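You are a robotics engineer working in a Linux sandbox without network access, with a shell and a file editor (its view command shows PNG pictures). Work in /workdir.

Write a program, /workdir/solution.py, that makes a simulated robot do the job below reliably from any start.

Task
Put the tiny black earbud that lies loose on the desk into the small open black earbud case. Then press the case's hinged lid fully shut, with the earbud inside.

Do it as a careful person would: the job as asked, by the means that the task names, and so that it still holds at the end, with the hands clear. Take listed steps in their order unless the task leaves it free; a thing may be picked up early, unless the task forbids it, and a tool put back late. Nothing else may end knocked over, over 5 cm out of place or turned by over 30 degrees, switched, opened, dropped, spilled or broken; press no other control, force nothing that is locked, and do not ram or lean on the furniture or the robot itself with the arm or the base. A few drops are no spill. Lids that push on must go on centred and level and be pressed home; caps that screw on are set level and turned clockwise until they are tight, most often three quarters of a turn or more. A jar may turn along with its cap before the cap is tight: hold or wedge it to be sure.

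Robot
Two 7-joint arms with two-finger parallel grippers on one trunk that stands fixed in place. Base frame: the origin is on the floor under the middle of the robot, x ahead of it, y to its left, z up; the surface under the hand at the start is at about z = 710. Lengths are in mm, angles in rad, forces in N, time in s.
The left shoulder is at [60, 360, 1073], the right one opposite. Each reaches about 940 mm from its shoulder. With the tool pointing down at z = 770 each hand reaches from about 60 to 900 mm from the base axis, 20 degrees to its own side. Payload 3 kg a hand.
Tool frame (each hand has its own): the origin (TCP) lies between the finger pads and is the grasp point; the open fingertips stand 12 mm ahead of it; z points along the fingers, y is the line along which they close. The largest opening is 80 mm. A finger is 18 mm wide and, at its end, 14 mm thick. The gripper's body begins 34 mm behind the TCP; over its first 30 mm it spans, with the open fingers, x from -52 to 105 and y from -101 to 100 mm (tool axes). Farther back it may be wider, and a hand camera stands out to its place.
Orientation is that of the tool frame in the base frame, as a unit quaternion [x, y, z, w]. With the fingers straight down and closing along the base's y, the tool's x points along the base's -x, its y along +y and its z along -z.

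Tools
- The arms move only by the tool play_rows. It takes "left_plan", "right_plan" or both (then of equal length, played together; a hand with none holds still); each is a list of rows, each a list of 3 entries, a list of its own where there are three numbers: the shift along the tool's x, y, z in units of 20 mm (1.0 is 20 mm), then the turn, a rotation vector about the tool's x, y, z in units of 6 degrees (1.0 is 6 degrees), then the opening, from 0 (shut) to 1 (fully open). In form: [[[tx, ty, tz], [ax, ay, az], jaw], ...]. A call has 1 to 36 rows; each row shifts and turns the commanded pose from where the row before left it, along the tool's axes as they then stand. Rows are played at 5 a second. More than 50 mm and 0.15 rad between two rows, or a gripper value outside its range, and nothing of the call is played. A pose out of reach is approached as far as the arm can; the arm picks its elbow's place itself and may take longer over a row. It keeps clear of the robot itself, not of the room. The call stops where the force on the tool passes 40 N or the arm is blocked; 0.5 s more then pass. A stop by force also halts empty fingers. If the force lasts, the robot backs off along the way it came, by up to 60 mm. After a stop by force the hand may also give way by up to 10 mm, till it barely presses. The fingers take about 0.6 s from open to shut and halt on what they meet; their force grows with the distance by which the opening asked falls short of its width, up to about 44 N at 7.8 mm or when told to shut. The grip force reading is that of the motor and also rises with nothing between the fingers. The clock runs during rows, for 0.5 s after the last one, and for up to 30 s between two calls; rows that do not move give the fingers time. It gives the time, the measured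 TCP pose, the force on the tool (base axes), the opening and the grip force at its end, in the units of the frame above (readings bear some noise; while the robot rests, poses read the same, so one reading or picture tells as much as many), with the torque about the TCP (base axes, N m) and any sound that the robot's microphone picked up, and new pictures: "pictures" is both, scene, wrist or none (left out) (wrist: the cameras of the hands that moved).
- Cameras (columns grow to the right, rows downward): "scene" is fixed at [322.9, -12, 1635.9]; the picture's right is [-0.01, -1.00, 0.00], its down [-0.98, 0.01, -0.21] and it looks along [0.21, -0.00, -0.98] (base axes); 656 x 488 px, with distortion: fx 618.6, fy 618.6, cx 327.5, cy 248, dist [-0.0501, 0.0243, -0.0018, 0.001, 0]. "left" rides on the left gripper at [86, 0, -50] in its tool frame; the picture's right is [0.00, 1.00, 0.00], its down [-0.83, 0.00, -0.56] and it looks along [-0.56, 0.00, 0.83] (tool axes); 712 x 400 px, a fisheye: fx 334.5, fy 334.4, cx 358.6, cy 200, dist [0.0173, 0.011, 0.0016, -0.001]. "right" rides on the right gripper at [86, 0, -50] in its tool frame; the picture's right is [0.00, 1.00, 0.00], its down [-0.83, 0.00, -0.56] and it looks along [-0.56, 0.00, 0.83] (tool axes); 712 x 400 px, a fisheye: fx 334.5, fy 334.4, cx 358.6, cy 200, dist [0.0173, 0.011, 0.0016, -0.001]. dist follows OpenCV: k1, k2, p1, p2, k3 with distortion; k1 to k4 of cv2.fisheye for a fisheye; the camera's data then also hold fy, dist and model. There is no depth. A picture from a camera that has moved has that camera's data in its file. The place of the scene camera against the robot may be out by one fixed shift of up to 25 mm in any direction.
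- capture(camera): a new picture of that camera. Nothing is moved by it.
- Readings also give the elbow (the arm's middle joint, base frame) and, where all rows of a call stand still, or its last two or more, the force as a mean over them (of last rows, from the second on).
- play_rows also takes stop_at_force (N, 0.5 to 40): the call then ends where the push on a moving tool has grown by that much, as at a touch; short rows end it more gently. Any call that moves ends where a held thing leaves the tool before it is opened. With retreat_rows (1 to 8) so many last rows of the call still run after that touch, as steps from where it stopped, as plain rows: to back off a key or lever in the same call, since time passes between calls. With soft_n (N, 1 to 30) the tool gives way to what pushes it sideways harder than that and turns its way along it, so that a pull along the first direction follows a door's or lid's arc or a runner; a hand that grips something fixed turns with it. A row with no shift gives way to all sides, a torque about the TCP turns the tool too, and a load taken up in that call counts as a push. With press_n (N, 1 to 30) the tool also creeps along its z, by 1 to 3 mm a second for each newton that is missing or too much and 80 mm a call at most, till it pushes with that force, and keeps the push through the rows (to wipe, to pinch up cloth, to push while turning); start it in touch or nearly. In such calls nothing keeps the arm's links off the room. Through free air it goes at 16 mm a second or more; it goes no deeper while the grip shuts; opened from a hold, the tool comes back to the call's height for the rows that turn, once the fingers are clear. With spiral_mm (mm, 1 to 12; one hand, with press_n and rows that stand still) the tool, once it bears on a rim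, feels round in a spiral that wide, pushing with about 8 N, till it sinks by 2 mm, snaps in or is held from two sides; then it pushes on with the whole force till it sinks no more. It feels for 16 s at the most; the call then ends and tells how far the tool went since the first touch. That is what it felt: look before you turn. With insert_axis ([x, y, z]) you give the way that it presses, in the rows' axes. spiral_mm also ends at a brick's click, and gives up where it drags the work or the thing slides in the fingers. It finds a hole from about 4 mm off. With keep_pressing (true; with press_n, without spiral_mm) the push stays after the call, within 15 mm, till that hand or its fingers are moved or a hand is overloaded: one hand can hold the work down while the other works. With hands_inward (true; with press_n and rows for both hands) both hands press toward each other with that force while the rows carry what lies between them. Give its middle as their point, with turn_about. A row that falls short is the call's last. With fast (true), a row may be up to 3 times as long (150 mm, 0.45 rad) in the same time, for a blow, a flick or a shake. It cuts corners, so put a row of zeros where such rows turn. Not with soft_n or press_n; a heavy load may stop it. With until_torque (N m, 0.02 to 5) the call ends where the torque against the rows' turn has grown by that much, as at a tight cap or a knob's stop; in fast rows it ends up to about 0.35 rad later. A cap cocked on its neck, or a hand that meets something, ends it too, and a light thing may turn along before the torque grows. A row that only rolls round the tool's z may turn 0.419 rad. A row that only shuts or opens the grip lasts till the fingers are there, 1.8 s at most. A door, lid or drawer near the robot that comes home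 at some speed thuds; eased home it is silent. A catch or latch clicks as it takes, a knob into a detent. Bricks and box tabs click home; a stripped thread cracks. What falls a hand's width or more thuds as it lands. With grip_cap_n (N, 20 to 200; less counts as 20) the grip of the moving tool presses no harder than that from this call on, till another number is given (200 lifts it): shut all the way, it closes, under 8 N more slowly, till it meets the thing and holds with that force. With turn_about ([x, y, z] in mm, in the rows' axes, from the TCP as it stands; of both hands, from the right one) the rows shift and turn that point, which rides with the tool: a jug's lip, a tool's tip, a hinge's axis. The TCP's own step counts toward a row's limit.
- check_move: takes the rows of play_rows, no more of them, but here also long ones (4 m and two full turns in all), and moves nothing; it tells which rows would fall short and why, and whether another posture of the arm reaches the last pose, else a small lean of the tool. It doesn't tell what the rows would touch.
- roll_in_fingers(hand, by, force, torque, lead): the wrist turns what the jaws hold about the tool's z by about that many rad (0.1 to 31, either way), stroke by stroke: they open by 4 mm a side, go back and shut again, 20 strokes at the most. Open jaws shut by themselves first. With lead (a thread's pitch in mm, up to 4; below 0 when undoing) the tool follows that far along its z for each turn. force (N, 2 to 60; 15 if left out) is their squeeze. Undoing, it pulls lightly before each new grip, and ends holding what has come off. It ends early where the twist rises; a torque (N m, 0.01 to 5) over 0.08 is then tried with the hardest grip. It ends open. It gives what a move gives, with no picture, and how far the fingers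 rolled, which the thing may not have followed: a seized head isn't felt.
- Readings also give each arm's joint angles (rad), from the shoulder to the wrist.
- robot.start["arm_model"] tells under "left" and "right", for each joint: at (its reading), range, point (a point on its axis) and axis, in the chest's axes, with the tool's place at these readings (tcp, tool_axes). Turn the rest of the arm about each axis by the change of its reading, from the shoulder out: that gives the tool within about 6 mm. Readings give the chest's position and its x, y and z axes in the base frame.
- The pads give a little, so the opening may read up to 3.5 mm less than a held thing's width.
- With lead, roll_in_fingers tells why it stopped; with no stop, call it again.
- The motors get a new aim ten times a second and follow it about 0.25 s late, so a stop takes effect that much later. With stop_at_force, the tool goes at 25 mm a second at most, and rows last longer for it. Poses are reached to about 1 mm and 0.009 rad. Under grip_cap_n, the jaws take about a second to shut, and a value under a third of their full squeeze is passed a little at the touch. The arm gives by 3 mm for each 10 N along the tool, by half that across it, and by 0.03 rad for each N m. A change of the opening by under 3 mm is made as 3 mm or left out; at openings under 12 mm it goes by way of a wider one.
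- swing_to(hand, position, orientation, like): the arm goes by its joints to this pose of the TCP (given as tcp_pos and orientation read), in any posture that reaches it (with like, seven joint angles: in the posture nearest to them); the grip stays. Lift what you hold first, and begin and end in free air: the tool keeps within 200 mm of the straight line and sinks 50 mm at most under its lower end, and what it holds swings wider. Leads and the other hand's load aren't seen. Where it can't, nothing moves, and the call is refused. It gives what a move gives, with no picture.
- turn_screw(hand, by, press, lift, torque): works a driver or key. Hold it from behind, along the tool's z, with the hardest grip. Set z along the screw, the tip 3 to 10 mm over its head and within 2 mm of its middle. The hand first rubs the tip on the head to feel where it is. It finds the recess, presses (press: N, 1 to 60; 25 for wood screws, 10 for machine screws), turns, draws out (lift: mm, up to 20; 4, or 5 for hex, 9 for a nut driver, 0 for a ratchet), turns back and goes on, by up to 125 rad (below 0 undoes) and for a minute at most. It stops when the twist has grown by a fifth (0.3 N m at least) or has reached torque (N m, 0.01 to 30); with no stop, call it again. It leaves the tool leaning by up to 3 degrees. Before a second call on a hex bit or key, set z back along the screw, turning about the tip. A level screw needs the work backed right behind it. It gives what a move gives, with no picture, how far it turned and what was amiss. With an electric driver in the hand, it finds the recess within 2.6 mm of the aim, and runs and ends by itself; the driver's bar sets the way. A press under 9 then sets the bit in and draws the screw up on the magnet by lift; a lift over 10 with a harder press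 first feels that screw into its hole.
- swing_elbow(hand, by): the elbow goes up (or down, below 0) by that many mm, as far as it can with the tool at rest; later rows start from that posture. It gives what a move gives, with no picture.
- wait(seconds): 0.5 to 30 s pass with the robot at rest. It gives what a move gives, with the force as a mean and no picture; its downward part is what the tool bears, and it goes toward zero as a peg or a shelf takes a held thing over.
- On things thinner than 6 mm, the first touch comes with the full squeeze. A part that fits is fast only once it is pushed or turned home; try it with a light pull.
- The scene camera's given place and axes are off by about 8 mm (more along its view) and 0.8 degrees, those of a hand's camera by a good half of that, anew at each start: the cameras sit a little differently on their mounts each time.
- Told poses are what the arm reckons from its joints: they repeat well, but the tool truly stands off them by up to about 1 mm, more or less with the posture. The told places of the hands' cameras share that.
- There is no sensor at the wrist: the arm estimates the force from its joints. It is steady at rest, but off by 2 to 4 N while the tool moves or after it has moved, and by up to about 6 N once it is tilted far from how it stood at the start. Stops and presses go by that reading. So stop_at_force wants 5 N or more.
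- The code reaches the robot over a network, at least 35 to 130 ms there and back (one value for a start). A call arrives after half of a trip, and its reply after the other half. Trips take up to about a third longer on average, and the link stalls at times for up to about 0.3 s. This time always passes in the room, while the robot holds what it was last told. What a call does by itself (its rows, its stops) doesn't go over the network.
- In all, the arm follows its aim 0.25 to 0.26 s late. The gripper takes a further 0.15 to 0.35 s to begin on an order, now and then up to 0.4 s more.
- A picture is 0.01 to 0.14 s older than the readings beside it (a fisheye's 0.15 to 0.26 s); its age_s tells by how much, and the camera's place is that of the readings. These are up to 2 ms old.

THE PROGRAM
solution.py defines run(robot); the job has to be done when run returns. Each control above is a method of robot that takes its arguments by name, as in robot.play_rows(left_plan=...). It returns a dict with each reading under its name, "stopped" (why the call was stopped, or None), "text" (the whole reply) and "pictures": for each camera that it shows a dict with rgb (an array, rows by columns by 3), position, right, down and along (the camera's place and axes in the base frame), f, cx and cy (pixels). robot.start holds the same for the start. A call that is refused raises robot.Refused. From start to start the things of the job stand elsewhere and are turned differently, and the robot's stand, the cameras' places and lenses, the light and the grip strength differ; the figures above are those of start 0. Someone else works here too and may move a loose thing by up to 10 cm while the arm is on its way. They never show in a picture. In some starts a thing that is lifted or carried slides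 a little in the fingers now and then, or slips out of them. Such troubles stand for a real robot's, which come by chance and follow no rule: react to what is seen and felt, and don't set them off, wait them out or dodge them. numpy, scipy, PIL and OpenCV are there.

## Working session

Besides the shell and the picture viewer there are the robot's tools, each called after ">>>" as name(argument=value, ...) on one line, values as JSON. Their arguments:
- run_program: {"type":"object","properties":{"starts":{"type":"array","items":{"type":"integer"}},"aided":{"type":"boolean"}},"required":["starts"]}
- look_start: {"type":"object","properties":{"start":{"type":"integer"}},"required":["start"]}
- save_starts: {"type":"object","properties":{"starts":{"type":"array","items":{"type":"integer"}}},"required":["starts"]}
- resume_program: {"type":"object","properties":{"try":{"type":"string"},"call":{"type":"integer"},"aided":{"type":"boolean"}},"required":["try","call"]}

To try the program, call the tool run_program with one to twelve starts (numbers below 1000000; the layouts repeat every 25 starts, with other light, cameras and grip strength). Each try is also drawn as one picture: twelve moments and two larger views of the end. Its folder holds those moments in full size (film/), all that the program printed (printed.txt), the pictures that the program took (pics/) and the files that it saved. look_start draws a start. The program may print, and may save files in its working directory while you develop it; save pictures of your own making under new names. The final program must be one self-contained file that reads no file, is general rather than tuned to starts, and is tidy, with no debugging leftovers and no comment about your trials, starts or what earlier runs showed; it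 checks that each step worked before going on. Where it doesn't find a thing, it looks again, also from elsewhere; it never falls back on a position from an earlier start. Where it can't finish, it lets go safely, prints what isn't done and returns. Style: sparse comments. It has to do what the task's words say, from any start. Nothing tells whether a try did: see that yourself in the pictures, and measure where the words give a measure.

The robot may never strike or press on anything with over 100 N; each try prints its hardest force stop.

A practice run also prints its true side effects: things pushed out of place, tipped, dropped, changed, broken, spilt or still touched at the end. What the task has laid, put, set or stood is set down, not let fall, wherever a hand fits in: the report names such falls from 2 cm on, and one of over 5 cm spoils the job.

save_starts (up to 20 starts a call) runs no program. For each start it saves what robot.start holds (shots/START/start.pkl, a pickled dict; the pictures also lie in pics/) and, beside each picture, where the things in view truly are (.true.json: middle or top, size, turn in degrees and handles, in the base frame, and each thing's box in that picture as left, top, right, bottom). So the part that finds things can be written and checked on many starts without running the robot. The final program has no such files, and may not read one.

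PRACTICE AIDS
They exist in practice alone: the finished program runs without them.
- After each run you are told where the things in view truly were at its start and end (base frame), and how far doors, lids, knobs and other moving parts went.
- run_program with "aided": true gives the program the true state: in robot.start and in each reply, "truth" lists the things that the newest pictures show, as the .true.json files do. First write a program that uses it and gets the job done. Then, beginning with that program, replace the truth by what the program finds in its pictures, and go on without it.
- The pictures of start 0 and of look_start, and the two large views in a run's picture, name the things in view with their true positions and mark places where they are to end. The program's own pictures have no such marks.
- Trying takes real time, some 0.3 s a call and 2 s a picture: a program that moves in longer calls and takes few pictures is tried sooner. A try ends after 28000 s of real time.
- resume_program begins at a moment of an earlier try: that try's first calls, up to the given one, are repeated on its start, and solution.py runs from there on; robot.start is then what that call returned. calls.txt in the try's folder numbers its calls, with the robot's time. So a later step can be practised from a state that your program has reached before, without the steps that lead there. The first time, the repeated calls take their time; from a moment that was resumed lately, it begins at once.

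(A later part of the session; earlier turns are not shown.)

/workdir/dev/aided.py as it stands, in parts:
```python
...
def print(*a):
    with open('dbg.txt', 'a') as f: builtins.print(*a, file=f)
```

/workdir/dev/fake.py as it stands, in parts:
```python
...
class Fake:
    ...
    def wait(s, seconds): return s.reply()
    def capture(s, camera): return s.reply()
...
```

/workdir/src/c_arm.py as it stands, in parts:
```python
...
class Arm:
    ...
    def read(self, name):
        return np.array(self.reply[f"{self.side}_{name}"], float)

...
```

```bash
cd /workdir; sed -n 190,520p src/d_plan.py
```

```text
    MARGINS = np.array([ROOMY, 11.0])

    def __init__(self, arm, room, case, bud, grip=None, daring=False, wary=False, shallow=False):
        self.arm, self.room, self.case, self.bud, self.grip = arm, room, case, bud, grip
        self.daring, self.shallow, self.low = daring, shallow, grip is not None and not wary
        self.lid = 0 if case is None or case[4] <= AJAR else 10 * int(case[4] / 10 + 0.65)
        self.shape = HAND if grip is None else np.vstack([HAND, held_bud(grip[0])])

    def case_gap(self, points):
        return np.full(points.shape[:-1], 99.0) if self.case is None else case_gap(points, self.case)

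    def bud_gap(self, points):
        return np.full(points.shape[:-1], 99.0) if self.bud is None else bud_gap(points, self.bud)

    def gaps(self, poses):
        """For each pose, its distance from the furniture and from all else."""
        points = placed(self.shape, poses)
        low = points[..., 2] < DESK + 75
        others = np.full(low.shape, 99.0)
        others[low] = np.min([gap(points[low]) for gap in (self.room.ground_gap, self.case_gap, self.bud_gap)], 0)
        return np.stack([self.room.gap(points).min(-1), others.min(-1)], -1)

    def rank(self, strokes, cost, fits=None, tight=None, count=6):
        """The best few strokes that are safe and within reach, as (cost, stroke)."""
        tight = tight or (GRAZING if self.daring else TIGHT)
        strokes = self.arm.unwrapped(strokes)
        travel = span(self.arm.pose, strokes[:, 0])
        cost = cost + (0.01 if self.grip is None else 0.03) * travel + 2 * (travel > 12)
        order = np.argsort(cost)
        order = order[self.arm.within_reach(strokes[order]).all(1)]
        best = []
        for batch in np.array_split(order, len(order) // 400 + 1):
            if not len(batch) or len(best) >= count and best[-1][0] < cost[batch[0]]:
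                break
            batch = batch[keeps(corners(strokes[batch]), (self.room.gap, PALM[::6], tight),
                                (self.room.gap, self.shape, tight), (self.room.ground_gap, PALM, 6))]
            if len(batch) and fits:
                batch = batch[fits(strokes[batch])]
            if len(batch):
                slack, room = self.arm.foresee(self.room, corners(strokes[batch]), jump=True).min(1)
                room = np.minimum(room, least(self.room.gap, self.shape, steps(strokes[batch], 14)).min(0))
                total = cost[batch] + np.interp(room, [GRAZING, 10, ROOMY], [80, 24, 0]) + 30 * np.maximum(0.2 - slack, 0)
                good = (room > tight) & (slack > 0)
                best = sorted(best + list(zip(total[good], batch[good])))[:count]
        return [(total, strokes[number]) for total, number in best]

    def exposure(self, poses):
        """The harm if the earbud slipped here: it may bounce off the desk, and it is hard to see on the mat."""
        spot, height = poses[:, :3], poses[:, 2] - DESK
        return (self.grip is not None) * (6 * (self.room.from_edge(spot) < height / 2) + 2 * (self.room.level(spot) > DESK))

    def rates(self, poses, limits):
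        """What a mm of travel costs. The earbud is best carried low over the bare desk; else the hand flies high."""
        gaps = np.concatenate([self.gaps(part) for part in np.array_split(poses, len(poses) // 200 + 1)])
        height = poses[:, 2] - DESK
        extra = np.maximum(height - 50, 0) / 5 if self.low else np.maximum(95 - height, 0) / 25
        extra += self.exposure(poses)
        extra += ((np.maximum(self.MARGINS - gaps, 0) / [3.5, 3]) ** 2).sum(-1)
        return np.where((gaps < limits).any(-1), BARRED, 1 + extra)

    def tolls(self, a, b, limits, faults):
        """What straight legs cost."""
        poses = np.linspace(a, b, 12).reshape(-1, 6)
        return span(a, b) * (self.rates(poses, limits) * shunned(poses, faults)).reshape(12, -1).mean(0)

    def scatter(self, start, goal, count):
        """Random poses round the straight way, between the start and the goal."""
        share = RANDOM.uniform(-0.3, 1.3, (count, 1)).clip(0, 1)
        spread = RANDOM.choice([12, 25, 50, 100], (count, 1)) * [1, 1, 1, 0.3, 0.12, 0]
        spread[::2, 2] *= 0.15 if self.low else 1.3
        poses = start + share * (goal - start) + RANDOM.normal(size=(count, 6)) * spread
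        return np.vstack([start, poses[self.arm.within_reach(poses) & (poses[:, 2] > DESK + 15)], goal])

    def route(self, stroke, count):
        """A cheap free path to the stroke's start over so many random poses, as (cost, path), or None."""
        start, goal, faults = self.arm.pose, stroke[0], np.zeros((0, 6))
        limits = np.minimum(self.gaps(np.array([start, goal])).min(0) - 1, [TIGHT + 2, 5])
        nodes = self.scatter(start, goal, count)
        rate = self.rates(nodes, limits)
        nodes, rate = nodes[rate < BARRED], rate[rate < BARRED]
        length, near = spatial.KDTree(nodes * SPAN).query(nodes * SPAN, min(20, len(nodes)))
        graph = sparse.csr_array(((length * (1 + length / 60) * (rate[:, None] + rate[near]) / 2).ravel(),
                                  (np.repeat(range(len(nodes)), near.shape[1]), near.ravel())))
        graph = graph.maximum(graph.T)
        for _ in range(150):
            chain = cheapest(graph)
            if chain is None or len(faults) > min(count, 6):
                return None
            a, b = chain[:-1], chain[1:]
            barred = self.tolls(nodes[a], nodes[b], limits, faults[:0]) > BARRED / 12
            if barred.any():
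                graph[a[barred], b[barred]] = np.inf
                continue
            i, j = np.triu_indices(len(chain), 1)
            i, j = np.array([i, j])[:, (j - i < 3) | (i % 2 + j % 2 == 0) | (j == len(chain) - 1)]
            shortcuts = 25 + self.tolls(nodes[chain[i]], nodes[chain[j]], limits, faults)
            path = nodes[chain[cheapest(sparse.csr_array((shortcuts, (i, j)), (len(chain),) * 2))]]
            poses, whole = between(path, 6), np.concatenate([path[1:], stroke[1:]])
            rates, (slack, room) = self.rates(poses, limits - 1), self.arm.foresee(self.room, whole[:, None])[..., 0]
            at_work = room[len(between(path, 25)) - 1:].min()
            strained = (slack <= 0) | (room < min(room[0] - 1, np.clip(at_work - 1, GRAZING, TIGHT + 2)))
            bad = np.concatenate([poses[rates == BARRED], between([start, *whole], 25)[strained]])
            if not len(bad):
                return rates.mean() * span(path[:-1], path[1:]).sum(), path[1:]
            faults = np.vstack([faults, bad[len(bad) // 2]])
            graph.data *= shunned(nodes, faults[-1:])[graph.indices]
        return None

    def looks(self, target, yaw, distance, slant, opening):
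        """Poses from which the hand's camera has a free view of the target in the middle of its picture."""
        swing, tilt, scale = combine(range(-120, 121, 15), range(-30, 16, 5), (0.85, 1, 1.15, 1.4)).T
        poses = opened(np.c_[np.zeros((len(swing), 3)), yaw + swing, 34 - slant + tilt, 0 * swing], opening)
        axes = tool_axes(poses)
        eyes = target - (scale * distance)[:, None] * (axes @ SIGHT)
        poses[:, :3] = eyes - axes @ CAMERA
        view = self.room.gap(np.linspace(eyes, target + [0, 0, 25], 20)).min(0)
        cost = np.abs(swing) + np.abs(tilt) + 100 * np.abs(scale - 1) + 4 * np.maximum(30 - view, 0)
        high = keeps(poses[None], (self.room.ground_gap, HAND, 70))
        return self.rank(poses[high, None], (cost + 10 * self.exposure(poses))[high], tight=25)

    def picks(self):
        def fits(strokes):
            closing = [strokes[:, -1] * [1, 1, 1, 1, 1, share] for share in (0.7, 0.45, 0.2)]
            return keeps(np.concatenate([closing, steps(strokes, 12)]),
                         (self.room.ground_gap, FINGERS, 1.2), (self.case_gap, HAND, 4))

        strokes, cost = pick_strokes(self.bud)
        prospects = self.prospects()
        cost += np.interp(strokes[:, -1, 4], PITCHES, np.minimum(prospects - prospects.min(), REGRIP))
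        spot = strokes[:, -1, :3]
        good = (self.room.level(spot) == self.bud[2]) & (self.room.from_edge(spot) > 8)
        return self.rank(strokes[good], cost[good], fits)

    def lays(self):
        """Strokes that set the held earbud down on the bare desk."""
        bay, (pitch, width) = self.room.bay(sky=35), self.grip
        crowding = np.maximum(70 - self.room.sky(bay), 0) + np.maximum(110 - np.linalg.norm(bay - self.case[:3], axis=1), 0)
        spot, yaw = combine(range(len(bay)), range(0, 360, 30)).T.astype(int)
        goal = np.c_[bay[spot] + [0, 0, 2 + tip_drop(pitch)], yaw, np.tile([pitch, width], (len(yaw), 1))]
        strokes = dipping(goal, 25, 0)
        clear = keeps(corners(strokes), (self.case_gap, FINGERS, 25), (self.case_gap, PALM, 10))
        return self.rank(strokes[clear], crowding[spot[clear]] / 2)

    def inserts(self, grip=None, **options):
        strokes, cost = insert_strokes(*grip or self.grip, self.lid, self.shallow)
        return self.rank(attach(strokes, self.case), cost, **options)

    def prospects(self):
        """What putting the earbud in will cost after a grip at each pitch."""
        return np.array([(self.inserts((pitch, 15), count=1) or [(BARRED,)])[0][0] for pitch in PITCHES])

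    def shuts(self, **options):
        strokes, cost = shut_strokes(round(self.case[4] / 4) * 4)
        return self.rank(attach(strokes, self.case), cost, **options)

    def clasps(self, **options):
        strokes, cost = clasp_strokes(self.lid)
        return self.rank(attach(strokes, self.case), cost, **options)

    def carries(self, goals, misses):
        """Strokes that lift the case a little and set it down at one of those places."""
        def fits(strokes):
            return keeps(steps(strokes, 14), (self.bud_gap, HAND, 4))

        goals = np.c_[goals[:, :3], self.case[3] + wrap(goals[:, 3] - self.case[3])]
        clasps = self.clasps(count=9999)
        if not clasps or not len(goals):
            return []
        cost, first = map(np.array, zip(*clasps[::len(clasps) * len(goals) // 150000 + 1]))
        lasts = [attach(shifted(first[:, ::-1], -self.case[:3]), goal - [0, 0, 0, self.case[3]]) for goal in goals]
        strokes = [np.concatenate([first, raised(first[:, 1:], 8), raised(last[:, :1], 8), last], 1) for last in lasts]
        return self.rank(np.concatenate(strokes), np.add.outer(misses, cost).ravel(), fits)

    def returns(self, home):
        shifts = np.vstack([circle(radius, 0, count) for radius, count in ((0, 1), (14, 6), (26, 10), (35, 14))])
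        spot, twist = combine(range(len(shifts)), (0, -10, 10, -19, 19)).T
        shifts = shifts[spot.astype(int)]
        goals = home[:4] + np.c_[shifts, twist]
        miss = (np.linalg.norm(shifts, axis=1) / 11) ** 2 + (twist / 7) ** 2
        good = self.passable(np.array([np.broadcast_to(home[:4], goals.shape), goals]))
        return self.carries(goals[good], miss[good])

    def regrips(self, home):
        """Strokes that carry the case to the middle of the open, turned as it was at home, where most grips can be had."""
        bay = self.room.bay()
        spot, twist = combine(range(0, len(bay), 3), (0, -30, 30, -60, 60)).T
        goals = np.c_[bay[spot.astype(int)], home[3] + twist]
        miss = np.linalg.norm(goals[:, :3] - bay.mean(0), axis=1) + np.abs(twist) / 2
        fresh = stray(goals, self.case) > 0.8
        return self.carries(goals[fresh], miss[fresh])

    def rescues(self, home):
        """Strokes that carry the case some way toward the open and toward how it stood at home."""
        def plight(places):
            astray = np.linalg.norm(places[:, :2] - home[:2], axis=1) + np.abs(wrap(places[:, 3] - home[3]))
            return self.room.from_bay(places) + astray / 2 + np.maximum(120 - self.bud_gap(places[:, :3]), 0) / 4

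        here = self.case[:4]
        goals = here + combine(*[range(-120, 121, 15)] * 2, [0], range(-90, 91, 15))
        goals = goals[plight(goals) < plight(here[None]) - 8]
        goals = goals[self.passable(np.linspace(here + 0 * goals, goals, 8))]
        return self.carries(goals, 40 + plight(goals))

    def returnable(self, home):
        """Whether the case is in its place, or could be taken back there once it is shut."""
        shut = Planner(self.arm, self.room, np.r_[self.case[:4], 0], None)
        return stray(self.case, home) < 0.72 or bool(shut.clasps(tight=15, count=1))

    def workable(self, tight):
        """Whether what is left to do can be done with the case where it stands."""
        if self.bud is not None:
            kinds = [insert_strokes(pitch, 15, self.lid, self.shallow) for pitch in PITCHES[PITCHES > -30]]
            strokes, cost = map(np.concatenate, zip(*kinds))
            good = cost < (45 if tight > GRAZING else BARRED)
            if not self.rank(attach(strokes[good], self.case), cost[good], tight=tight, count=1):
                return False
        return bool(self.shuts(tight=tight, count=1))

    def pulls(self, worker, home, needed):
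        """Strokes that draw the case to where the worker's hand can get at it, or at least toward there.

        Each comes as (cost, stroke, the case's place after it).
        """
        if self.daring and not needed:
            return []
        along, length, direction = combine((-16, 16), range(30, 211, 15), range(-114, 115, 12)).T
        pulls = heading(self.case[3] + direction) * (np.sign(along) * length)[:, None]
        tracks = trailed(self.case, along, pulls)
        ends, free = tracks[-1], self.passable(tracks)

        def hooks(useful, order, extra, count, good=lambda end: True):
            found, tried = [], []
            for i in np.flatnonzero(useful)[np.argsort(order[useful])]:
                like = [j for j in tried if along[j] == along[i]]
                if len(like) < count and all(np.linalg.norm(pulls[i] - pulls[j]) > 24 for j in like) and good(ends[i]):
                    tried.append(i)
                    found += self.hooks(along[i], pulls[i], tracks[:, i], extra[i])
            return found

        extra = (length + np.maximum(120 - self.bud_gap(ends[:, :3]), 0)) / 8 + 15 * (stray(ends, home) > 0.72)
        found = hooks(free & (self.room.sky(ends) > 45), extra, extra, 5,
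                      lambda end: Planner(worker, self.room, end, self.bud, shallow=self.shallow).workable(17))
        if not any(cost < 70 for cost, *_ in found):
            now, left = self.room.from_bay(self.case), self.room.from_bay(ends)
            found += hooks(free & (left < now - 15) & (length < 100), left + length / 2, 50 + (left + length) / 8, 8)
        return sorted(found, key=lambda entry: entry[0])[:8]

    def passable(self, track):
        """Which of the case's tracks stay away from the desk's and the mat's edges and from other things."""
        turned = np.concatenate([heading(track[..., 3]), 0 * track[..., :1]], -1)
        tips = track[..., :3] + np.multiply.outer([-16, 16], turned)
        room, clear = self.room, True
        for gap, margin in ((room.from_edge, 28), (room.from_mat_edge, 28), (self.bud_gap, 42), (room.gap, 35)):
            gaps = gap(tips).min(0)
            clear &= (gaps > np.minimum(margin, gaps[0] - 1)).all(0)
        return clear

    def hooks(self, along, pull, track, extra):
        def fits(strokes):
            clear = keeps(steps(strokes, 15), (self.room.ground_gap, FINGERS, 3), (self.bud_gap, HAND, 4))
            for share, place in zip(np.linspace(0, 1, len(track))[2::2], track[2::2]):
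                poses = strokes[None, clear, 1] + share * np.r_[pull, 0, 0, 0, 0]
                lid = functools.partial(lid_gap, case=place)
                clear[clear] = keeps(poses, (lid, PALM, 5), (lid, FINGERS, 0))
            return clear

        strokes, cost = hook_strokes(along, self.lid)
        strokes = attach(strokes, self.case)
        strokes = np.concatenate([strokes, shifted(strokes[:, ::-1], np.r_[pull, 0])], 1)
        cost = cost + extra + abs(track[-1, 3] - track[0, 3]) / 8
        return [(*entry, track[-1]) for entry in self.rank(strokes, cost, fits, count=2)]
```

>>> resume_program(try="058_start730", call=55, aided=true)

```text
start 730: the program ran to its end; ended at 175 s after 2 calls; force stops 0; side effects: earbud case was pushed out of place; picture: runs/059_start730/film.png
truly, at the start (base frame, mm): earbud middle [822.0, 67.0, 716.0], turned -27.0 degrees; earbud case middle [846.0, -5.0, 720.0], turned 106.0 degrees; earbud case lid middle [820.0, -13.0, 747.0], turned to 100.0 degrees (shut 0.0, open 100.0); left ctrl key middle [856.0, -296.0, 729.0], slid to -0.0 (shut 0.0, open 3.0); sys key middle [856.0, -320.0, 729.0], slid to -0.0 (shut 0.0, open 3.0); microphone mute button middle [871.0, 140.0, 893.0], slid to -0.0 (shut 0.0, open 2.0); left alt key middle [856.0, -344.0, 729.0], slid to -0.0 (shut 0.0, open 3.0); left shift key middle [875.0, -306.0, 730.0], slid to -0.0 (shut 0.0, open 3.0); aluminium wrist rest middle [793.0, -440.0, 722.0], turned -90.0 degrees; z key middle [875.0, -336.0, 730.0], slid to -0.0 (shut 0.0, open 3.0); microphone middle [864.0, 124.0, 860.0], turned to -0.0 degrees (shut -10.0, open 45.0); x key middle [875.0, -355.0, 730.0], slid to -0.0 (shut 0.0, open 3.0); caps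 key middle [894.0, -301.0, 731.0], slid to -0.0 (shut 0.0, open 3.0); c key middle [875.0, -374.0, 730.0], slid to -0.0 (shut 0.0, open 3.0); a key middle [894.0, -327.0, 731.0], slid to -0.0 (shut 0.0, open 3.0); microphone arm middle [885.0, 246.0, 813.0], turned to 0.0 degrees (shut -50.0, open 15.0)
truly, at the end (base frame, mm): earbud middle [790.0, -51.0, 725.0], turned -13.0 degrees; earbud case middle [797.0, -44.0, 720.0], turned 77.0 degrees; earbud case lid middle [770.0, -38.0, 747.0], turned to 100.0 degrees (shut 0.0, open 100.0); microphone middle [864.0, 124.0, 860.0], turned to -0.0 degrees (shut -10.0, open 45.0); microphone mute button middle [871.0, 140.0, 893.0], slid to -0.0 (shut 0.0, open 2.0); steel tumbler middle [1061.0, 6.0, 796.0], turned -90.0 degrees; microphone arm middle [885.0, 246.0, 813.0], turned to 0.0 degrees (shut -50.0, open 15.0); microphone forearm middle [956.0, 240.0, 884.0], turned to -0.0 degrees (shut -40.0, open 60.0); left ctrl key middle [856.0, -296.0, 729.0], slid to -0.0 (shut 0.0, open 3.0); desk drawer middle [933.0, -30.0, 588.0], slid to 0.0 (shut 0.0, open 210.0); left shift key middle [875.0, -306.0, 730.0], slid to -0.0 (shut 0.0, open 3.0); caps key middle [894.0, -301.0, 731.0], slid to -0.0 (shut 0.0, open 3.0); tab key middle [913.0, -298.0, 732.0], slid to -0.0 (shut 0.0, open 3.0); tick key middle [932.0, -294.0, 733.0], slid to -0.0 (shut 0.0, open 3.0); brown phone middle [1107.0, -159.0, 828.0], turned 1.0 degrees; sys key middle [856.0, -320.0, 729.0], slid to -0.0 (shut 0.0, open 3.0)
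truly, parts that move: earbud case lid turns from 0 (shut) to 100 (open) degrees: 100 at the start, 100 to 100 on the way, 100 at the end; left ctrl key slides from 0 (shut) to 3 (open) mm: -0 at the start, -0 to -0 on the way, -0 at the end; sys key slides from 0 (shut) to 3 (open) mm: -0 at the start, -0 to -0 on the way, -0 at the end; microphone mute button slides from 0 (shut) to 2 (open) mm: -0 at the start, -0 to -0 on the way, -0 at the end; left alt key slides from 0 (shut) to 3 (open) mm: -0 at the start, -0 to -0 on the way, -0 at the end; left shift key slides from 0 (shut) to 3 (open) mm: -0 at the start, -0 to -0 on the way, -0 at the end; z key slides from 0 (shut) to 3 (open) mm: -0 at the start, -0 to -0 on the way, -0 at the end; microphone turns from -10 (shut) to 45 (open) degrees: -0 at the start, -0 to -0 on the way, -0 at the end
taken
left {"name": "earbud", "centre": [790.0, -51.0, 725.0], "size": [18.0, 15.0, 12.0], "yaw": -13.0, "tilt": 55, "foot_top_z": [714.0, 736.0]}
left {"name": "earbud case", "centre": [797.0, -44.0, 720.0], "size": [66.0, 36.0, 20.0], "yaw": 77.0, "tilt": 0, "foot_top_z": [710.0, 730.0]}
left {"name": "earbud case lid", "centre": [770.0, -38.0, 747.0], "handles": [[767.0, -37.0, 764.0]], "moves": "turns", "axis": [-0.22, -0.98, 0.0], "pivot": [779.0, -40.0, 730.0], "now": 100.0, "shut_open": [0.0, 100.0]}
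scene {"name": "earbud", "centre": [790.0, -51.0, 725.0], "size": [18.0, 15.0, 12.0], "yaw": -13.0, "tilt": 55, "foot_top_z": [714.0, 736.0]}
scene {"name": "earbud case", "centre": [797.0, -44.0, 720.0], "size": [66.0, 36.0, 20.0], "yaw": 77.0, "tilt": 0, "foot_top_z": [710.0, 730.0]}
scene {"name": "earbud case lid", "centre": [770.0, -38.0, 747.0], "handles": [[767.0, -37.0, 764.0]], "moves": "turns", "axis": [-0.22, -0.98, 0.0], "pivot": [779.0, -40.0, 730.0], "now": 100.0, "shut_open": [0.0, 100.0]}
```

```bash
cd /workdir; cat > solution.py <<'E'
import json, numpy as np
from scipy.spatial.transform import Rotation
def run(robot):
    r = robot.wait(seconds=0.5)
    R = Rotation.from_quat(r['left_orientation']).as_matrix()
    print(r['left_tcp_pos'], 'yaw', np.degrees(np.arctan2(-R[0, 1], R[1, 1])), 'pitch', np.degrees(np.arctan2(R[2, 0], -R[2, 2])), r['left_width'], r['left_ft_force'])
    for cam in ('left','scene'):
        T = robot.capture(camera=cam).get('truth') or []
        for t in T:
            if 'earbud' in t['name']: print(cam, json.dumps(t))
E
python - <<'E'
import glob,re
n=0
for f in sorted(glob.glob('/workdir/runs/*/dbg.txt')):
    L=open(f).read().splitlines()
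    closes=[i for i,l in enumerate(L) if l.startswith('close ')]
    clicks=[l for l in L if 'heard' in l and 'click' in l]
    if closes:
        n+=1
        if not clicks or len(closes)>2: print(f, len(closes), len(clicks))
print(n)
E
```

```text
/workdir/runs/020_start104/dbg.txt 15 0
/workdir/runs/025_start107/dbg.txt 3 1
/workdir/runs/028_start129/dbg.txt 10 0
/workdir/runs/042_start301/dbg.txt 3 1
55
```

>>> resume_program(try="058_start730", call=50, aided=true)

```text
start 730: the program ran to its end; ended at 164 s after 3 calls; force stops 0; side effects: earbud case was pushed out of place; earbud is still touched; picture: runs/060_start730/film.png
truly, at the start (base frame, mm): earbud middle [822.0, 67.0, 716.0], turned -27.0 degrees; earbud case middle [846.0, -5.0, 720.0], turned 106.0 degrees; earbud case lid middle [820.0, -13.0, 747.0], turned to 100.0 degrees (shut 0.0, open 100.0); left ctrl key middle [856.0, -296.0, 729.0], slid to -0.0 (shut 0.0, open 3.0); sys key middle [856.0, -320.0, 729.0], slid to -0.0 (shut 0.0, open 3.0); microphone mute button middle [871.0, 140.0, 893.0], slid to -0.0 (shut 0.0, open 2.0); left alt key middle [856.0, -344.0, 729.0], slid to -0.0 (shut 0.0, open 3.0); left shift key middle [875.0, -306.0, 730.0], slid to -0.0 (shut 0.0, open 3.0); aluminium wrist rest middle [793.0, -440.0, 722.0], turned -90.0 degrees; z key middle [875.0, -336.0, 730.0], slid to -0.0 (shut 0.0, open 3.0); microphone middle [864.0, 124.0, 860.0], turned to -0.0 degrees (shut -10.0, open 45.0); x key middle [875.0, -355.0, 730.0], slid to -0.0 (shut 0.0, open 3.0); caps key middle [894.0, -301.0, 731.0], slid to -0.0 (shut 0.0, open 3.0); c key middle [875.0, -374.0, 730.0], slid to -0.0 (shut 0.0, open 3.0); a key middle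 [894.0, -327.0, 731.0], slid to -0.0 (shut 0.0, open 3.0); microphone arm middle [885.0, 246.0, 813.0], turned to 0.0 degrees (shut -50.0, open 15.0)
truly, at the end (base frame, mm): earbud case middle [797.0, -44.0, 720.0], turned 77.0 degrees; earbud case lid middle [770.0, -38.0, 747.0], turned to 100.0 degrees (shut 0.0, open 100.0); desk drawer middle [933.0, -30.0, 588.0], slid to 0.0 (shut 0.0, open 210.0); microphone middle [864.0, 124.0, 860.0], turned to -0.0 degrees (shut -10.0, open 45.0); left ctrl key middle [856.0, -296.0, 729.0], slid to -0.0 (shut 0.0, open 3.0); microphone mute button middle [871.0, 140.0, 893.0], slid to -0.0 (shut 0.0, open 2.0); left shift key middle [875.0, -306.0, 730.0], slid to -0.0 (shut 0.0, open 3.0); caps key middle [894.0, -301.0, 731.0], slid to -0.0 (shut 0.0, open 3.0); tab key middle [913.0, -298.0, 732.0], slid to -0.0 (shut 0.0, open 3.0); steel tumbler middle [1061.0, 6.0, 796.0], turned -90.0 degrees; sys key middle [856.0, -320.0, 729.0], slid to -0.0 (shut 0.0, open 3.0); tick key middle [932.0, -294.0, 733.0], slid to -0.0 (shut 0.0, open 3.0); esc key middle [951.0, -294.0, 734.0], slid to -0.0 (shut 0.0, open 3.0); a key middle [894.0, -327.0, 731.0], slid to -0.0 (shut 0.0, open 3.0); one key middle [932.0, -313.0, 733.0], slid to -0.0 (shut 0.0, open 3.0); q key middle [913.0, -322.0, 732.0], slid to -0.0 (shut 0.0, open 3.0)
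truly, parts that move: earbud case lid turns from 0 (shut) to 100 (open) degrees: 100 at the start, 100 to 100 on the way, 100 at the end; left ctrl key slides from 0 (shut) to 3 (open) mm: -0 at the start, -0 to -0 on the way, -0 at the end; sys key slides from 0 (shut) to 3 (open) mm: -0 at the start, -0 to -0 on the way, -0 at the end; microphone mute button slides from 0 (shut) to 2 (open) mm: -0 at the start, -0 to -0 on the way, -0 at the end; left alt key slides from 0 (shut) to 3 (open) mm: -0 at the start, -0 to -0 on the way, -0 at the end; left shift key slides from 0 (shut) to 3 (open) mm: -0 at the start, -0 to -0 on the way, -0 at the end; z key slides from 0 (shut) to 3 (open) mm: -0 at the start, -0 to -0 on the way, -0 at the end; microphone turns from -10 (shut) to 45 (open) degrees: -0 at the start, -0 to -0 on the way, -0 at the end
[796.9, -53.1, 747.9] yaw -12.457533015596288 pitch -24.049734324849734 14.2 [0.7, 0.5, 0.8]
left {"name": "earbud", "centre": [795.0, -52.0, 736.0], "size": [18.0, 15.0, 12.0], "yaw": -12.0, "tilt": 6, "foot_top_z": [729.0, 743.0]}
left {"name": "earbud case", "centre": [797.0, -44.0, 720.0], "size": [66.0, 36.0, 20.0], "yaw": 77.0, "tilt": 0, "foot_top_z": [710.0, 730.0]}
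left {"name": "earbud case lid", "centre": [770.0, -38.0, 747.0], "handles": [[767.0, -37.0, 764.0]], "moves": "turns", "axis": [-0.22, -0.98, 0.0], "pivot": [779.0, -40.0, 730.0], "now": 100.0, "shut_open": [0.0, 100.0]}
scene {"name": "earbud", "centre": [795.0, -52.0, 736.0], "size": [18.0, 15.0, 12.0], "yaw": -12.0, "tilt": 6, "foot_top_z": [729.0, 743.0]}
scene {"name": "earbud case", "centre": [797.0, -44.0, 720.0], "size": [66.0, 36.0, 20.0], "yaw": 77.0, "tilt": 0, "foot_top_z": [710.0, 730.0]}
scene {"name": "earbud case lid", "centre": [770.0, -38.0, 747.0], "handles": [[767.0, -37.0, 764.0]], "moves": "turns", "axis": [-0.22, -0.98, 0.0], "pivot": [779.0, -40.0, 730.0], "now": 100.0, "shut_open": [0.0, 100.0]}
```

```bash
cd /workdir; cp solution_final_v10.py solution.py; ls -t dev | head -70 | tr '\n' ' '; echo; for f in dev/*.py; do h=$(head -c 160 $f | tr '\n' ' '); case "$h" in *drop*|*releas*|*tumbl*) echo "$f: $h";; esac; done; grep -l "tilt" dev/*.py; cat dev/sim.py | head -80
```

```text
probe_tum.py z7.py z6.py z5.py z4.py z3.py z2.py z1.py sim_old.py y12.py y11.py y10.py x_carry.py sim.py y9.py y8.py y7.py tr.py y6.py y5.py y4.py y3.py y2.py y1.py tr2.sh w5.py w4.py xv.py mf.py xu.py sg.py xq2.py xq.py xi.py w3.py w2.py w1.py xp.py x_drop2.py tidy.py xn.py x20.py probe_link.py x7b.py x7.py tum.py xold.py x216.py probe_hull.py hullfit.py geo.py inside.py mont.py h2.py mr.py sub.py build.sh inject.py h1.py mc.py z8.py rep.py rec.py s3.py x_drop.py t12.py t11.py g3.py glint.pkl g2.py 
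dev/inject.py:   # ---- dev: the program drops the earbud itself once, somewhere on its way, to practise the recovery _move = Arm.move; DROP = {} def move(self, *path, **o):  
dev/probe_tum.py:   # ---- dev: bring hand parts to a small model gap from the tumbler and see whether it moves def run(robot):     np.set_printoptions(suppress=True, precision=0
dev/t11.py: from sim import * for gp in (0,-30,30):     st,c=insert_strokes(gp,17); g=st[:,1]; fall=g[:,2]-CASE_FLOOR-1.5-tip_drop(g[:,4])     print('grip',gp,{int(p):int(f
dev/aided.py
dev/e2.py
dev/feas.py
dev/lib0.py
dev/probe_tum.py
dev/sim.py
dev/sim_old.py
dev/x_drop.py
dev/x_drop2.py
dev/x_lid.py
dev/x_lid2.py
"""Offline run of the job on a kinematic stand-in: python sim.py 0 1 2 ..."""
from fake import *
import itertools
OFF={0:(0,0),1:(0,0),2:(-50,-50),3:(0,50),4:(50,-50),5:(300,0),6:(0,50),7:(0,50),8:(50,0),9:(-100,0),10:(-50,0),11:(0,0),12:(-50,-50),13:(-50,50),14:(-250,-50),15:(-100,-100),16:(100,0),17:(-200,0),18:(0,50),19:(-200,100),20:(0,50),21:(-200,0),22:(-50,50),23:(0,0),24:(0,-50)}
S=load(['src/a_geometry.py','src/b_vision.py','src/c_arm.py','src/d_plan.py','src/e_job.py']); globals().update({k:v for k,v in S.items() if k not in('load','__name__')})
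np.set_printoptions(suppress=True,precision=1,linewidth=200)
ROOM=Room(np.zeros(4)); S['askew']=lambda *a:0
class Bot(Fake):
    def play_rows(s,left_plan=None,right_plan=None,**kw):
        h='left' if left_plan else 'right'; a=s.arms[h]; p,R=s.pose[h]; q=np.array([s.state[h+'_joint angles']],float)
        for t,w,jaw in left_plan or right_plan:
            assert np.linalg.norm(t)*20<=50 and np.radians(np.linalg.norm(w)*6)<=.15,(t,w)
            s.rows+=1; p=p+R@t*20; R=R@Rot.from_rotvec(np.array(w)*6,degrees=True).as_matrix()
            for _ in range(12):
                tcp,ax,P,A=a.chain(q); J=np.concatenate([np.cross(A,tcp-P)/1000,A],-1)[:,0].T
                e=np.r_[(p-tcp[0])/1000,Rot.from_matrix(R@ax[0].T).as_rotvec()]
                if np.abs(e).max()<1e-4: break
                d=J.T@np.linalg.solve(J@J.T+1e-4*np.eye(6),e); q=q+d/max(np.abs(d).max()/0.15,1)
            s.margin=min(s.margin,np.minimum(q-a.limits[:,0],a.limits[:,1]-q).min())
            width=jaw*80 or (s.held if s.job.arm.squeezing else 0); s.state[h+'_width']=width
            s.trace.append((h,np.r_[p,np.degrees(np.arctan2(-R[0,1],R[1,1])),np.degrees(np.arctan2(R[2,0],-R[2,2])),width],s.job.grip is not None))
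        s.pose[h]=p,R; s.state.update({h+'_tcp_pos':p,h+'_orientation':Rot.from_matrix(R).as_quat(),h+'_joint angles':q[0]})
        return dict(s.reply(),text='heard: click' if s.job.case is not None and s.job.case[4]<=UPRIGHT else '')
class Sim(Job):
    def find_desk(s):
        for arm in s.arms: arm.move(arm.home,step=35)
        s.arm.move(s.FIRST_LOOKS[0],step=35); s.room=ROOM
    def calibrate(s):
        if not s.arm.calibrated:
            list(itertools.islice(s.tour(s.overviews()),2)); s.arm.calibrated=True; s.search(None)
    def look(s): return None
    def search(s,views):
        if s.bud is not None and s.picks: s.bud[3]=s.bud[3]
        if s.case is None: s.case,s.bud=s.truth; s.home=s.case.copy() if s.first is None else s.first
        if s.hunch==1: s.stowed=True
        s.unsure=set()
    def confirm(s,thing): return np.zeros(3)
    def feel(s,pose): return 0.
    def carry(s,stroke):
        s.robot.held={80:63,58:33,30:11}[round(stroke[1,5])]; Job.carry(s,stroke)
        if s.case[4]>90 and stroke[1,5]<40: s.case[4]=90
    def lay_down(s): s.notes.append('LAY'); return Job.lay_down(s)
    def approach(s,what,thing,*a):
        s.robot.held=15
        r=Job.approach(s,what,thing,*a); g=r[0][1]; name={4:'draw',6:'carry'}[len(r[0])] if 'the case' in what else what.split()[0]
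        room=least(s.room.gap,HAND,between(r[0],5)).min()
        s.notes.append('%s%s[p%.0f r%.0f%s]'%(name,'L'*(s.arm.side=='left'),g[4],room,' fall%.0f tilt%.0f ac%.0f y%.0f'%(placed(held_bud(s.grip[0]),g)[:,2].min()-s.case[2]-CASE_FLOOR,g[4]-s.grip[0],to_local(placed(held_bud(s.grip[0]),g).mean(0),s.case)[1],wrap(g[3]-s.case[3])) if what=='put the earbud in' else ' o%.0f d%.0f'%(g[5],wrap(g[3]-s.bud[3],90)) if name=='grip' else ' %.0fmm'%np.linalg.norm(r[0][2,:2]-g[:2]) if name=='draw' else ' lid%.0f o%.0f %.0fmm %.0fdeg'%(s.case[4],g[5],np.linalg.norm(r[0][4,:2]-g[:2]),r[0][4,3]-g[3]) if name=='carry' else ''))
        return r
def make(n):
    st,T=layout(n); r=Bot(S,st,T); job=r.job=Sim(r); job.notes=[]; job.first=None; ROOM.corner=np.array([442.5+OFF[n%25][0],-92.5+OFF[n%25][1],710,0.])
    c,b=T['earbud case'],T['earbud']; job.truth=np.array([*c['centre'][:2],710,c['yaw'],100.]),np.array([*b['centre'][:2],710,b['yaw']],float); return r,job
def report(n,r,job):
    t=time.time(); job.work(); job.leave(); P=np.array([p for h,p,_ in r.trace]); Z=[p[2]-710 for _,p,l in r.trace if l]
    print(n,'FAIL' if job.left_to_do() else 'ok','room %.0f'%least(ROOM.gap,HAND,P).min(),'j %.2f'%r.margin,'rows',r.rows,'laden',len(Z),'z%.0f'%max(Z or [0]),'stray %.2f'%stray(job.case,job.home),'t%.0f'%(time.time()-t),*job.notes,flush=True)
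if __name__=='__main__':
    for n in map(int,sys.argv[1:]): report(n,*make(n))
```

```bash
cd /workdir; for f in runs/020_start104 runs/028_start129; do echo $f; grep -n -A7 "^deliver" $f/dbg.txt | tail -14 | cut -c1-160; grep "truth" $f/dbg.txt | tail -3; done
```

```text
runs/020_start104
15:deliver call 18 cpu 12 
16-   go right ('59', array([542., -13., 747.,  96., -18.,  14.]))
17-     truth [554.0, -12.0, 720.0] 176.0 100.0 [542.0, -15.0, 748.0] 96.0
18-     slip 4 (np.float32(0.8947036), np.float32(0.0015673041), array([0.75, 0.75, 0.  ]))
19-survey call 25 cpu 21 
20-   go right ('43', array([515.,  -9., 812., 176.,  32.,  60.]))
21-     truth [554.0, -12.0, 720.0] 176.0 100.0 [542.0, -7.0, 723.0] -90.0
22-     find_case 5 (np.float32(0.943778), array([554.29, -12.38, 710.  , 175.91, 101.51]))
     truth [555.0, 6.0, 720.0] 174.0 12.5 None None
     truth [555.0, 6.0, 720.0] 174.0 12.5 None None
     truth [555.0, 6.0, 720.0] 174.0 12.0 None None
runs/028_start129
27:deliver call 28 cpu 36 
28-    INJECT drop at [577.25 -67.71 755.14 100.25  -4.96  14.14]
29-recover call 31 cpu 38 
30-survey call 34 cpu 38 
31-   go right ('19', array([518., -78., 812., 171.,  32.,  60.]))
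32-     truth [558.0, -82.0, 720.0] 171.0 100.0 [567.0, -81.0, 723.0] -86.0
33-     find_case 7 (np.float32(0.9431884), array([557.6 , -81.98, 710.  , 170.56, 100.96]))
34-     find_bud 7 (np.float32(0.14898653), array([ 522.6 , -297.62,  714.  ,   30.  ]))
     truth [553.0, -83.0, 720.0] -178.0 14.9 [566.0, -89.0, 723.0] -88.0
     truth [553.0, -83.0, 720.0] -178.0 14.9 [566.0, -89.0, 723.0] -88.0
     truth [553.0, -83.0, 720.0] -178.0 14.9 [566.0, -89.0, 723.0] -88.0
```

```bash
cd /workdir; cat dev/x_drop2.py; cat dev/aided.py; ls -d runs/0[34]*/ | tr '\n' ' ' | cut -c1-200; grep -l "x_drop\|fall" runs/*/printed.txt | head; cd dev; timeout 900 python sim.py $(seq 0 24) | sed 's/.*\(put[L]*\[[^]]*\]\).*/\1/' | tr '\n' ';'
```

```text
< truncated: earlier output is in /tmp/bash_jobs.1000/32108f7d6af4/stdout >
)
            arm.move(over(at, yaw, 30, 46, p), over(at, yaw, 0, 46, p), step=12); arm.squeeze()
            if np.linalg.norm(b[:2] - spot) > 60 or arm.read('width') < 9: break
        w = arm.read('width')
        arm.move(raised(arm.pose, 15), over(spot, Y, fall, w, p), hold=1, step=12)
        arm.release(w + 5)
        arm.move(over(spot, Y, 40, 46), step=14)
        b, t = truth()
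        print(trial, 'fall', fall, 'p', p, 'w', w, 'to', b - [*spot, 710, 0], t['tilt'], t['foot_top_z'], file=out, flush=True)
        for k in range(4):
            if t['tilt'] < 20 or t['tilt'] > 160: break
            way = heading(Y + 90 * (k % 2) + (180 if np.dot(heading(Y + 90 * (k % 2)), b[:2] - spot) > 0 else 0))
            h = 12.5 if b[2] > 718 else 10
            arm.move(over(b[:2] - 27 * way, Y, 30, 12), over(b[:2] - 27 * way, Y, h, 0), hold=2)
            arm.move(over(b[:2] + 3 * way, Y, h, 0), step=4)
            arm.move(over(b[:2], Y, 30, 46)); b, t = truth(); print('    brushed', way, b - [*spot, 710, 0], t['tilt'], file=out, flush=True)

# ---- dev: truth-based perception and recording
import pickle, time
LOG = []
def truth_of(reply):
    return {t['name']: t for t in reply.get('truth') or []}
class Aided(Job):
    def shoot(self, cam, tag):
        if cam != 'scene':
            self.arm.reply = self.robot.wait(seconds=0.5)
        r = self.robot.capture(camera=cam)
        self.T = truth_of(r); self.known.update(self.T)
        LOG.append(dict(tag=tag, cam=cam, pic=r['pictures'][cam], read={k: v for k, v in self.arm.reply.items() if k not in ('pictures', 'arm_model', 'truth')}, truth=r.get('truth'),
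                        known={k: self.known.get(k) for k in ('earbud', 'earbud case', 'earbud case lid')}, corner=getattr(self, 'corner', None), laden=self.grip is not None))
        c, l, e = (self.known.get(k) for k in ('earbud case', 'earbud case lid', 'earbud'))
        if tag in ('case', 'bud'): print(' ', tag, self.arm.pose.round(0), 'case', c['centre'], c['yaw'], c['tilt'], l['now'], 'bud', e['centre'], e['yaw'], e['tilt'])
    def look(self):
        self.shoot(self.arm.side, 'view')
    def update(self):
        c, l, e = (self.known.get(k) for k in ('earbud case', 'earbud case lid', 'earbud'))
        self.case = np.array([*c['centre'][:2], self.room.level(np.array(c['centre'])), c['yaw'], l['now']], float)
        if self.grip is None and not self.stowed:
            self.bud = np.array([*e['centre'][:2], self.room.level(np.array(e['centre'])), e['yaw']], float)
    def check(self, kind):
        self.shoot(self.arm.side, kind); self.update()
    def prepare(self):
        self.known = truth_of(self.robot.start)
        for arm in self.arms:
            arm.move(arm.home, step=35)
        self.shoot('scene', 'scene')
        off = next(np.array(self.known[n]['centre'][:2]) - r for n, r in [('microphone', (564, 124)), ('microphone arm', (585, 246)), ('headset', (650, 385)), ('left ctrl key', (556, -296))] if n in self.known)
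        self.corner = np.r_[np.round(off / 50) * 50 + [442.5, -92.5], DESK, 0]
        self.room = Room(self.corner); self.seen = set()
        self.ready()
    def ready(self):
        if self.arm.side in self.seen: return
        self.seen.add(self.arm.side)
        for target, heading, distance, slant, opening in (([120, 110, 0], 0, 400, 14, 44), ([130, 130, 0], 90, 320, 34, 10)):
            self.visit(to_world(np.array(target, float), self.corner), heading, distance, slant, opening)
        self.update()
def run(robot):
    t = time.process_time()
    try:
        Aided(robot).run()
    finally:
        print('cpu', round(time.process_time() - t, 1))
        pickle.dump(LOG, open('log.pkl', 'wb'))
import builtins
def print(*a):
    with open('dbg.txt', 'a') as f: builtins.print(*a, file=f)
runs/030_start200/ runs/030_start201/ runs/030_start202/ runs/030_start203/ runs/030_start204/ runs/030_start205/ runs/030_start206/ runs/030_start207/ runs/030_start208/ runs/030_start209/ runs/030_s
Still running in the background as job /tmp/bash_jobs.1000/32108f7d6af4 (pid 18390).
```

```bash
cd /workdir; head -c 2500 dev/x_drop2.py; echo; ls runs/*/drop* runs/*/out* 2>/dev/null; grep -l "brushed\|^0 fall" runs/*/*.txt
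```

```text
def run(robot):
    np.set_printoptions(suppress=True, precision=1)
    out = open('dbg.txt', 'w'); rng = np.random.default_rng(int(robot.start['left_tcp_pos'][0]))
    job = Job(robot); job.find_desk(); job.calibrate(); arm = job.arm
    def truth():
        for cam in ('right', 'scene'):
            for t in robot.capture(camera=cam)['truth']:
                if t['name'] == 'earbud': return np.array([*t['centre'], t['yaw']], float), t
    spot = np.array([600., -20]) + job.room.corner[:2] - [442.5, -92.5]
    job.pick(job.offers(Planner.picks)[:1])
    Y = 90 + arm.pose[3] - wrap(arm.pose[3])
    def over(b, yaw, z, o, p=0): return np.array([*b[:2], DESK + 1.5 + tip_drop(p) + z, yaw, p, o])
    p = job.grip[0]; arm.move(over(spot, arm.pose[3], 25, 14, p))
    for trial in range(72):
        fall = (18, 26, 31)[trial % 3]
        if trial:
            p = rng.choice([-24, -12, 0, 12, 24, 36])
            yaw = Y + wrap(b[3] - Y, 180)
            if abs(yaw - Y) > 40: yaw = Y + wrap(b[3] - Y, 90)
            at = b[:2] + heading(yaw) * rng.normal()
            arm.move(over(at, yaw, 30, 46, p), over(at, yaw, 0, 46, p), step=12); arm.squeeze()
            if np.linalg.norm(b[:2] - spot) > 60 or arm.read('width') < 9: break
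        w = arm.read('width')
        arm.move(raised(arm.pose, 15), over(spot, Y, fall, w, p), hold=1, step=12)
        arm.release(w + 5)
        arm.move(over(spot, Y, 40, 46), step=14)
        b, t = truth()
        print(trial, 'fall', fall, 'p', p, 'w', w, 'to', b - [*spot, 710, 0], t['tilt'], t['foot_top_z'], file=out, flush=True)
        for k in range(4):
            if t['tilt'] < 20 or t['tilt'] > 160: break
            way = heading(Y + 90 * (k % 2) + (180 if np.dot(heading(Y + 90 * (k % 2)), b[:2] - spot) > 0 else 0))
            h = 12.5 if b[2] > 718 else 10
            arm.move(over(b[:2] - 27 * way, Y, 30, 12), over(b[:2] - 27 * way, Y, h, 0), hold=2)
            arm.move(over(b[:2] + 3 * way, Y, h, 0), step=4)
            arm.move(over(b[:2], Y, 30, 46)); b, t = truth(); print('    brushed', way, b - [*spot, 710, 0], t['tilt'], file=out, flush=True)

runs/022_start6/dbg.txt
runs/043_start12/dbg.txt
```

```bash
cd /workdir; cut -c1-110 runs/043_start12/dbg.txt | head -80; wc -l runs/022_start6/dbg.txt; cut -c1-120 runs/022_start6/dbg.txt | head -50; head -30 dev/x_drop.py
```

```text
0 fall 18 p 0.0 w 14.5 to [-8.3 16.7  9.   7. ] 90 [710.0, 728.0]
    brushed [-0. -1.] [-28.3  14.7   9.   13. ] 90
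    brushed [ 1. -0.] [12.7 12.7  9.  -1. ] 90
    brushed [-0. -1.] [  12.7   -5.3    9.  -105. ] 90
    brushed [-1.  0.] [-26.3  -5.3   9.  173. ] 90
1 fall 26 p 24 w 14.5 to [-0.3 -3.3  9.  58. ] 90 [710.0, 728.0]
    brushed [0. 1.] [-0.3 15.7  9.  58. ] 90
    brushed [ 1. -0.] [35.7 15.7  9.  92. ] 90
    brushed [-0. -1.] [35.7 -2.3  9.  92. ] 90
    brushed [-1.  0.] [  -6.3   -2.3    9.  -179. ] 90
2 fall 31 p -24 w 14.3 to [-1.3 26.7  6.  86. ] 180 [710.0, 722.0]
3 fall 18 p 0 w 14.5 to [ 9.7  1.7  6.  90. ] 180 [710.0, 722.0]
4 fall 26 p 36 w 14.5 to [ 0.7 -0.3  6.  90. ] 180 [710.0, 722.0]
5 fall 31 p 0 w 14.5 to [-0.3 -3.3  6.  90. ] 180 [710.0, 722.0]
6 fall 18 p -12 w 14.5 to [-0.3 20.7  6.  95. ] 180 [710.0, 722.0]
7 fall 26 p -24 w 14.5 to [ 0.7 -1.3  6.  90. ] 180 [710.0, 722.0]
8 fall 31 p 12 w 14.5 to [  0.7 -12.3   6.   93. ] 180 [710.0, 722.0]
9 fall 18 p -12 w 14.5 to [ 5.7 -0.3  6.  78. ] 180 [710.0, 722.0]
10 fall 26 p 24 w 14.5 to [ 0.7  0.7  6.  90. ] 180 [710.0, 722.0]
11 fall 31 p 12 w 14.5 to [ -12.3   -5.3    6.  -161. ] 180 [710.0, 722.0]
12 fall 18 p 12 w 17.5 to [  0.7  -1.3   6.  180. ] 180 [710.0, 722.0]
13 fall 26 p -12 w 17.5 to [  -6.3   10.7    7.  -161. ] 90 [710.0, 725.0]
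    brushed [-0. -1.] [ -8.3  -6.3   7.  180. ] 90
    brushed [ 1. -0.] [ 30.7  -6.3   7.  180. ] 90
    brushed [0. 1.] [  31.7   12.7    7.  -180. ] 90
    brushed [-1.  0.] [   1.7   11.7    7.  -180. ] 90
38 runs/022_start6/dbg.txt
0 5 0 0 w 17.6 from [-1. -2. 23.  0.] 0 to [-1.  3.  6.  1.] 0 [710.0, 722.0]
    wide
1 5 -10 -18 w 17.6 from [-1.  0. 25.  0.] 8 to [-1.  3.  6.  0.] 0 [710.0, 722.0]
    wide
2 15 -10 -18 w 17.6 from [ 0.  0. 25.  0.] 8 to [0. 3. 7. 0.] 90 [710.0, 725.0]
    brushed [-0. -1.] [  0. -17.   7.   0.] 90
    brushed [-1.  0.] [-27. -17.   7.   0.] 90
    brushed [0. 1.] [-27.   0.   7.   0.] 90
    brushed [ 1. -0.] [ 7. -1.  7.  0.] 90
    wide
3 5 10 18 w 17.6 from [ 0.  1. 25.  0.] 82 to [ -1. -20.   6. -44.] 180 [710.0, 722.0]
    wide
4 5 0 25 w 17.6 from [ 1. -1. 21.  0.] 156 to [ 0. -4.  6.  0.] 180 [710.0, 722.0]
    wide
5 5 0 -25 w 17.6 from [ 0.  0. 25.  0.] 155 to [0. 3. 6. 0.] 180 [710.0, 722.0]
    wide
6 15 0 25 w 17.6 from [ 0.  0. 26.  0.] 155 to [  0. -25.   6.   0.] 0 [710.0, 722.0]
    wide
7 15 0 -25 w 17.6 from [ 0.  0. 26.  0.] 25 to [ 0. 31.  6.  0.] 180 [710.0, 722.0]
    wide
8 5 0 0 w 17.6 from [ 0.  0. 23.  0.] 180 to [0. 0. 6. 0.] 180 [710.0, 722.0]
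    wide
9 5 -10 -18 w 17.6 from [ 0.  1. 24.  0.] 172 to [3. 8. 7. 8.] 90 [710.0, 725.0]
    brushed [-0. -1.] [  2. -11.   7.   0.] 90
    brushed [-1.  0.] [-36. -12.   7.   0.] 90
    brushed [0. 1.] [-36.   6.   7.   0.] 90
    brushed [ 1. -0.] [ 2.  5.  7. -1.] 90
    wide
10 15 -10 -18 w 17.6 from [ 1.  0. 26.  0.] 82 to [ 0. 27.  7.  3.] 90 [710.0, 725.0]
    brushed [-0. -1.] [0. 7. 7. 0.] 90
    brushed [ 1. -0.] [41.  8.  7. -1.] 90
    brushed [-0. -1.] [ 41. -12.   7.   0.] 90
    brushed [-1.  0.] [  3. -12.   7.   0.] 90
    wide
11 5 10 18 w 17.6 from [ 0.  1. 23.  0.] 82 to [ 0. -9.  6.  1.] 180 [710.0, 722.0]
    wide
12 5 0 25 w 17.6 from [ 0.  0. 25.  0.] 155 to [  0. -32.   8.   1.] 16 [710.0, 726.0]
    wide

def run(robot):
    np.set_printoptions(suppress=True, precision=1)
    out = open('dbg.txt', 'w')
    job = Job(robot); job.find_desk(); job.calibrate(); arm = job.arm
    def truth():
        for cam in ('right', 'scene'):
            for t in robot.capture(camera=cam)['truth']:
                if t['name'] == 'earbud': return np.array([*t['centre'], t['yaw']], float), t
    spot = np.array([580., -5])
    job.pick(job.offers(Planner.picks)[:1])
    Y = 90 + arm.pose[3] - wrap(arm.pose[3])
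    def over(b, yaw, z, o, p=0): return np.array([*(b[:2] + heading(yaw) * 8 * np.sin(np.radians(p))), DESK + 1.5 + tip_drop(p) + z, yaw, p, o])
    arm.move(over(spot, arm.pose[3], 25, 14))
    for trial, (extra, p0, p1) in enumerate([(5, 0, 0), (5, -10, -18), (15, -10, -18), (5, 10, 18), (5, 0, 25), (5, 0, -25), (15, 0, 25), (15, 0, -25)] * 5):
        if trial:
            yaw = Y + wrap(b[3] - Y, 180)
            if abs(yaw - Y) > 35:
                yaw = Y + wrap(b[3] - Y, 90); print('    wide', file=out)
            arm.move(over(b, yaw, 30, 46, p0), over(b, yaw, 0, 46, p0)); arm.squeeze()
            arm.move(raised(arm.pose, 25))
            if np.linalg.norm(b[:2] - spot) > 60 or arm.read('width') < 9: break
        w = arm.read('width')
        arm.move(over(spot, Y, 25, w, p1), over(spot, Y, 17, w, p1), hold=1)
        b0, t0 = truth()
        arm.release(w + extra)
        arm.move(over(spot, Y, 30, 46))
        b, t = truth()
        print(trial, extra, p0, p1, 'w', w, 'from', b0 - [*spot, 710, 0], t0['tilt'], 'to', b - [*spot, 710, 0], t['tilt'], t['foot_top_z'], file=out, flush=True)
        for k in range(4):
```

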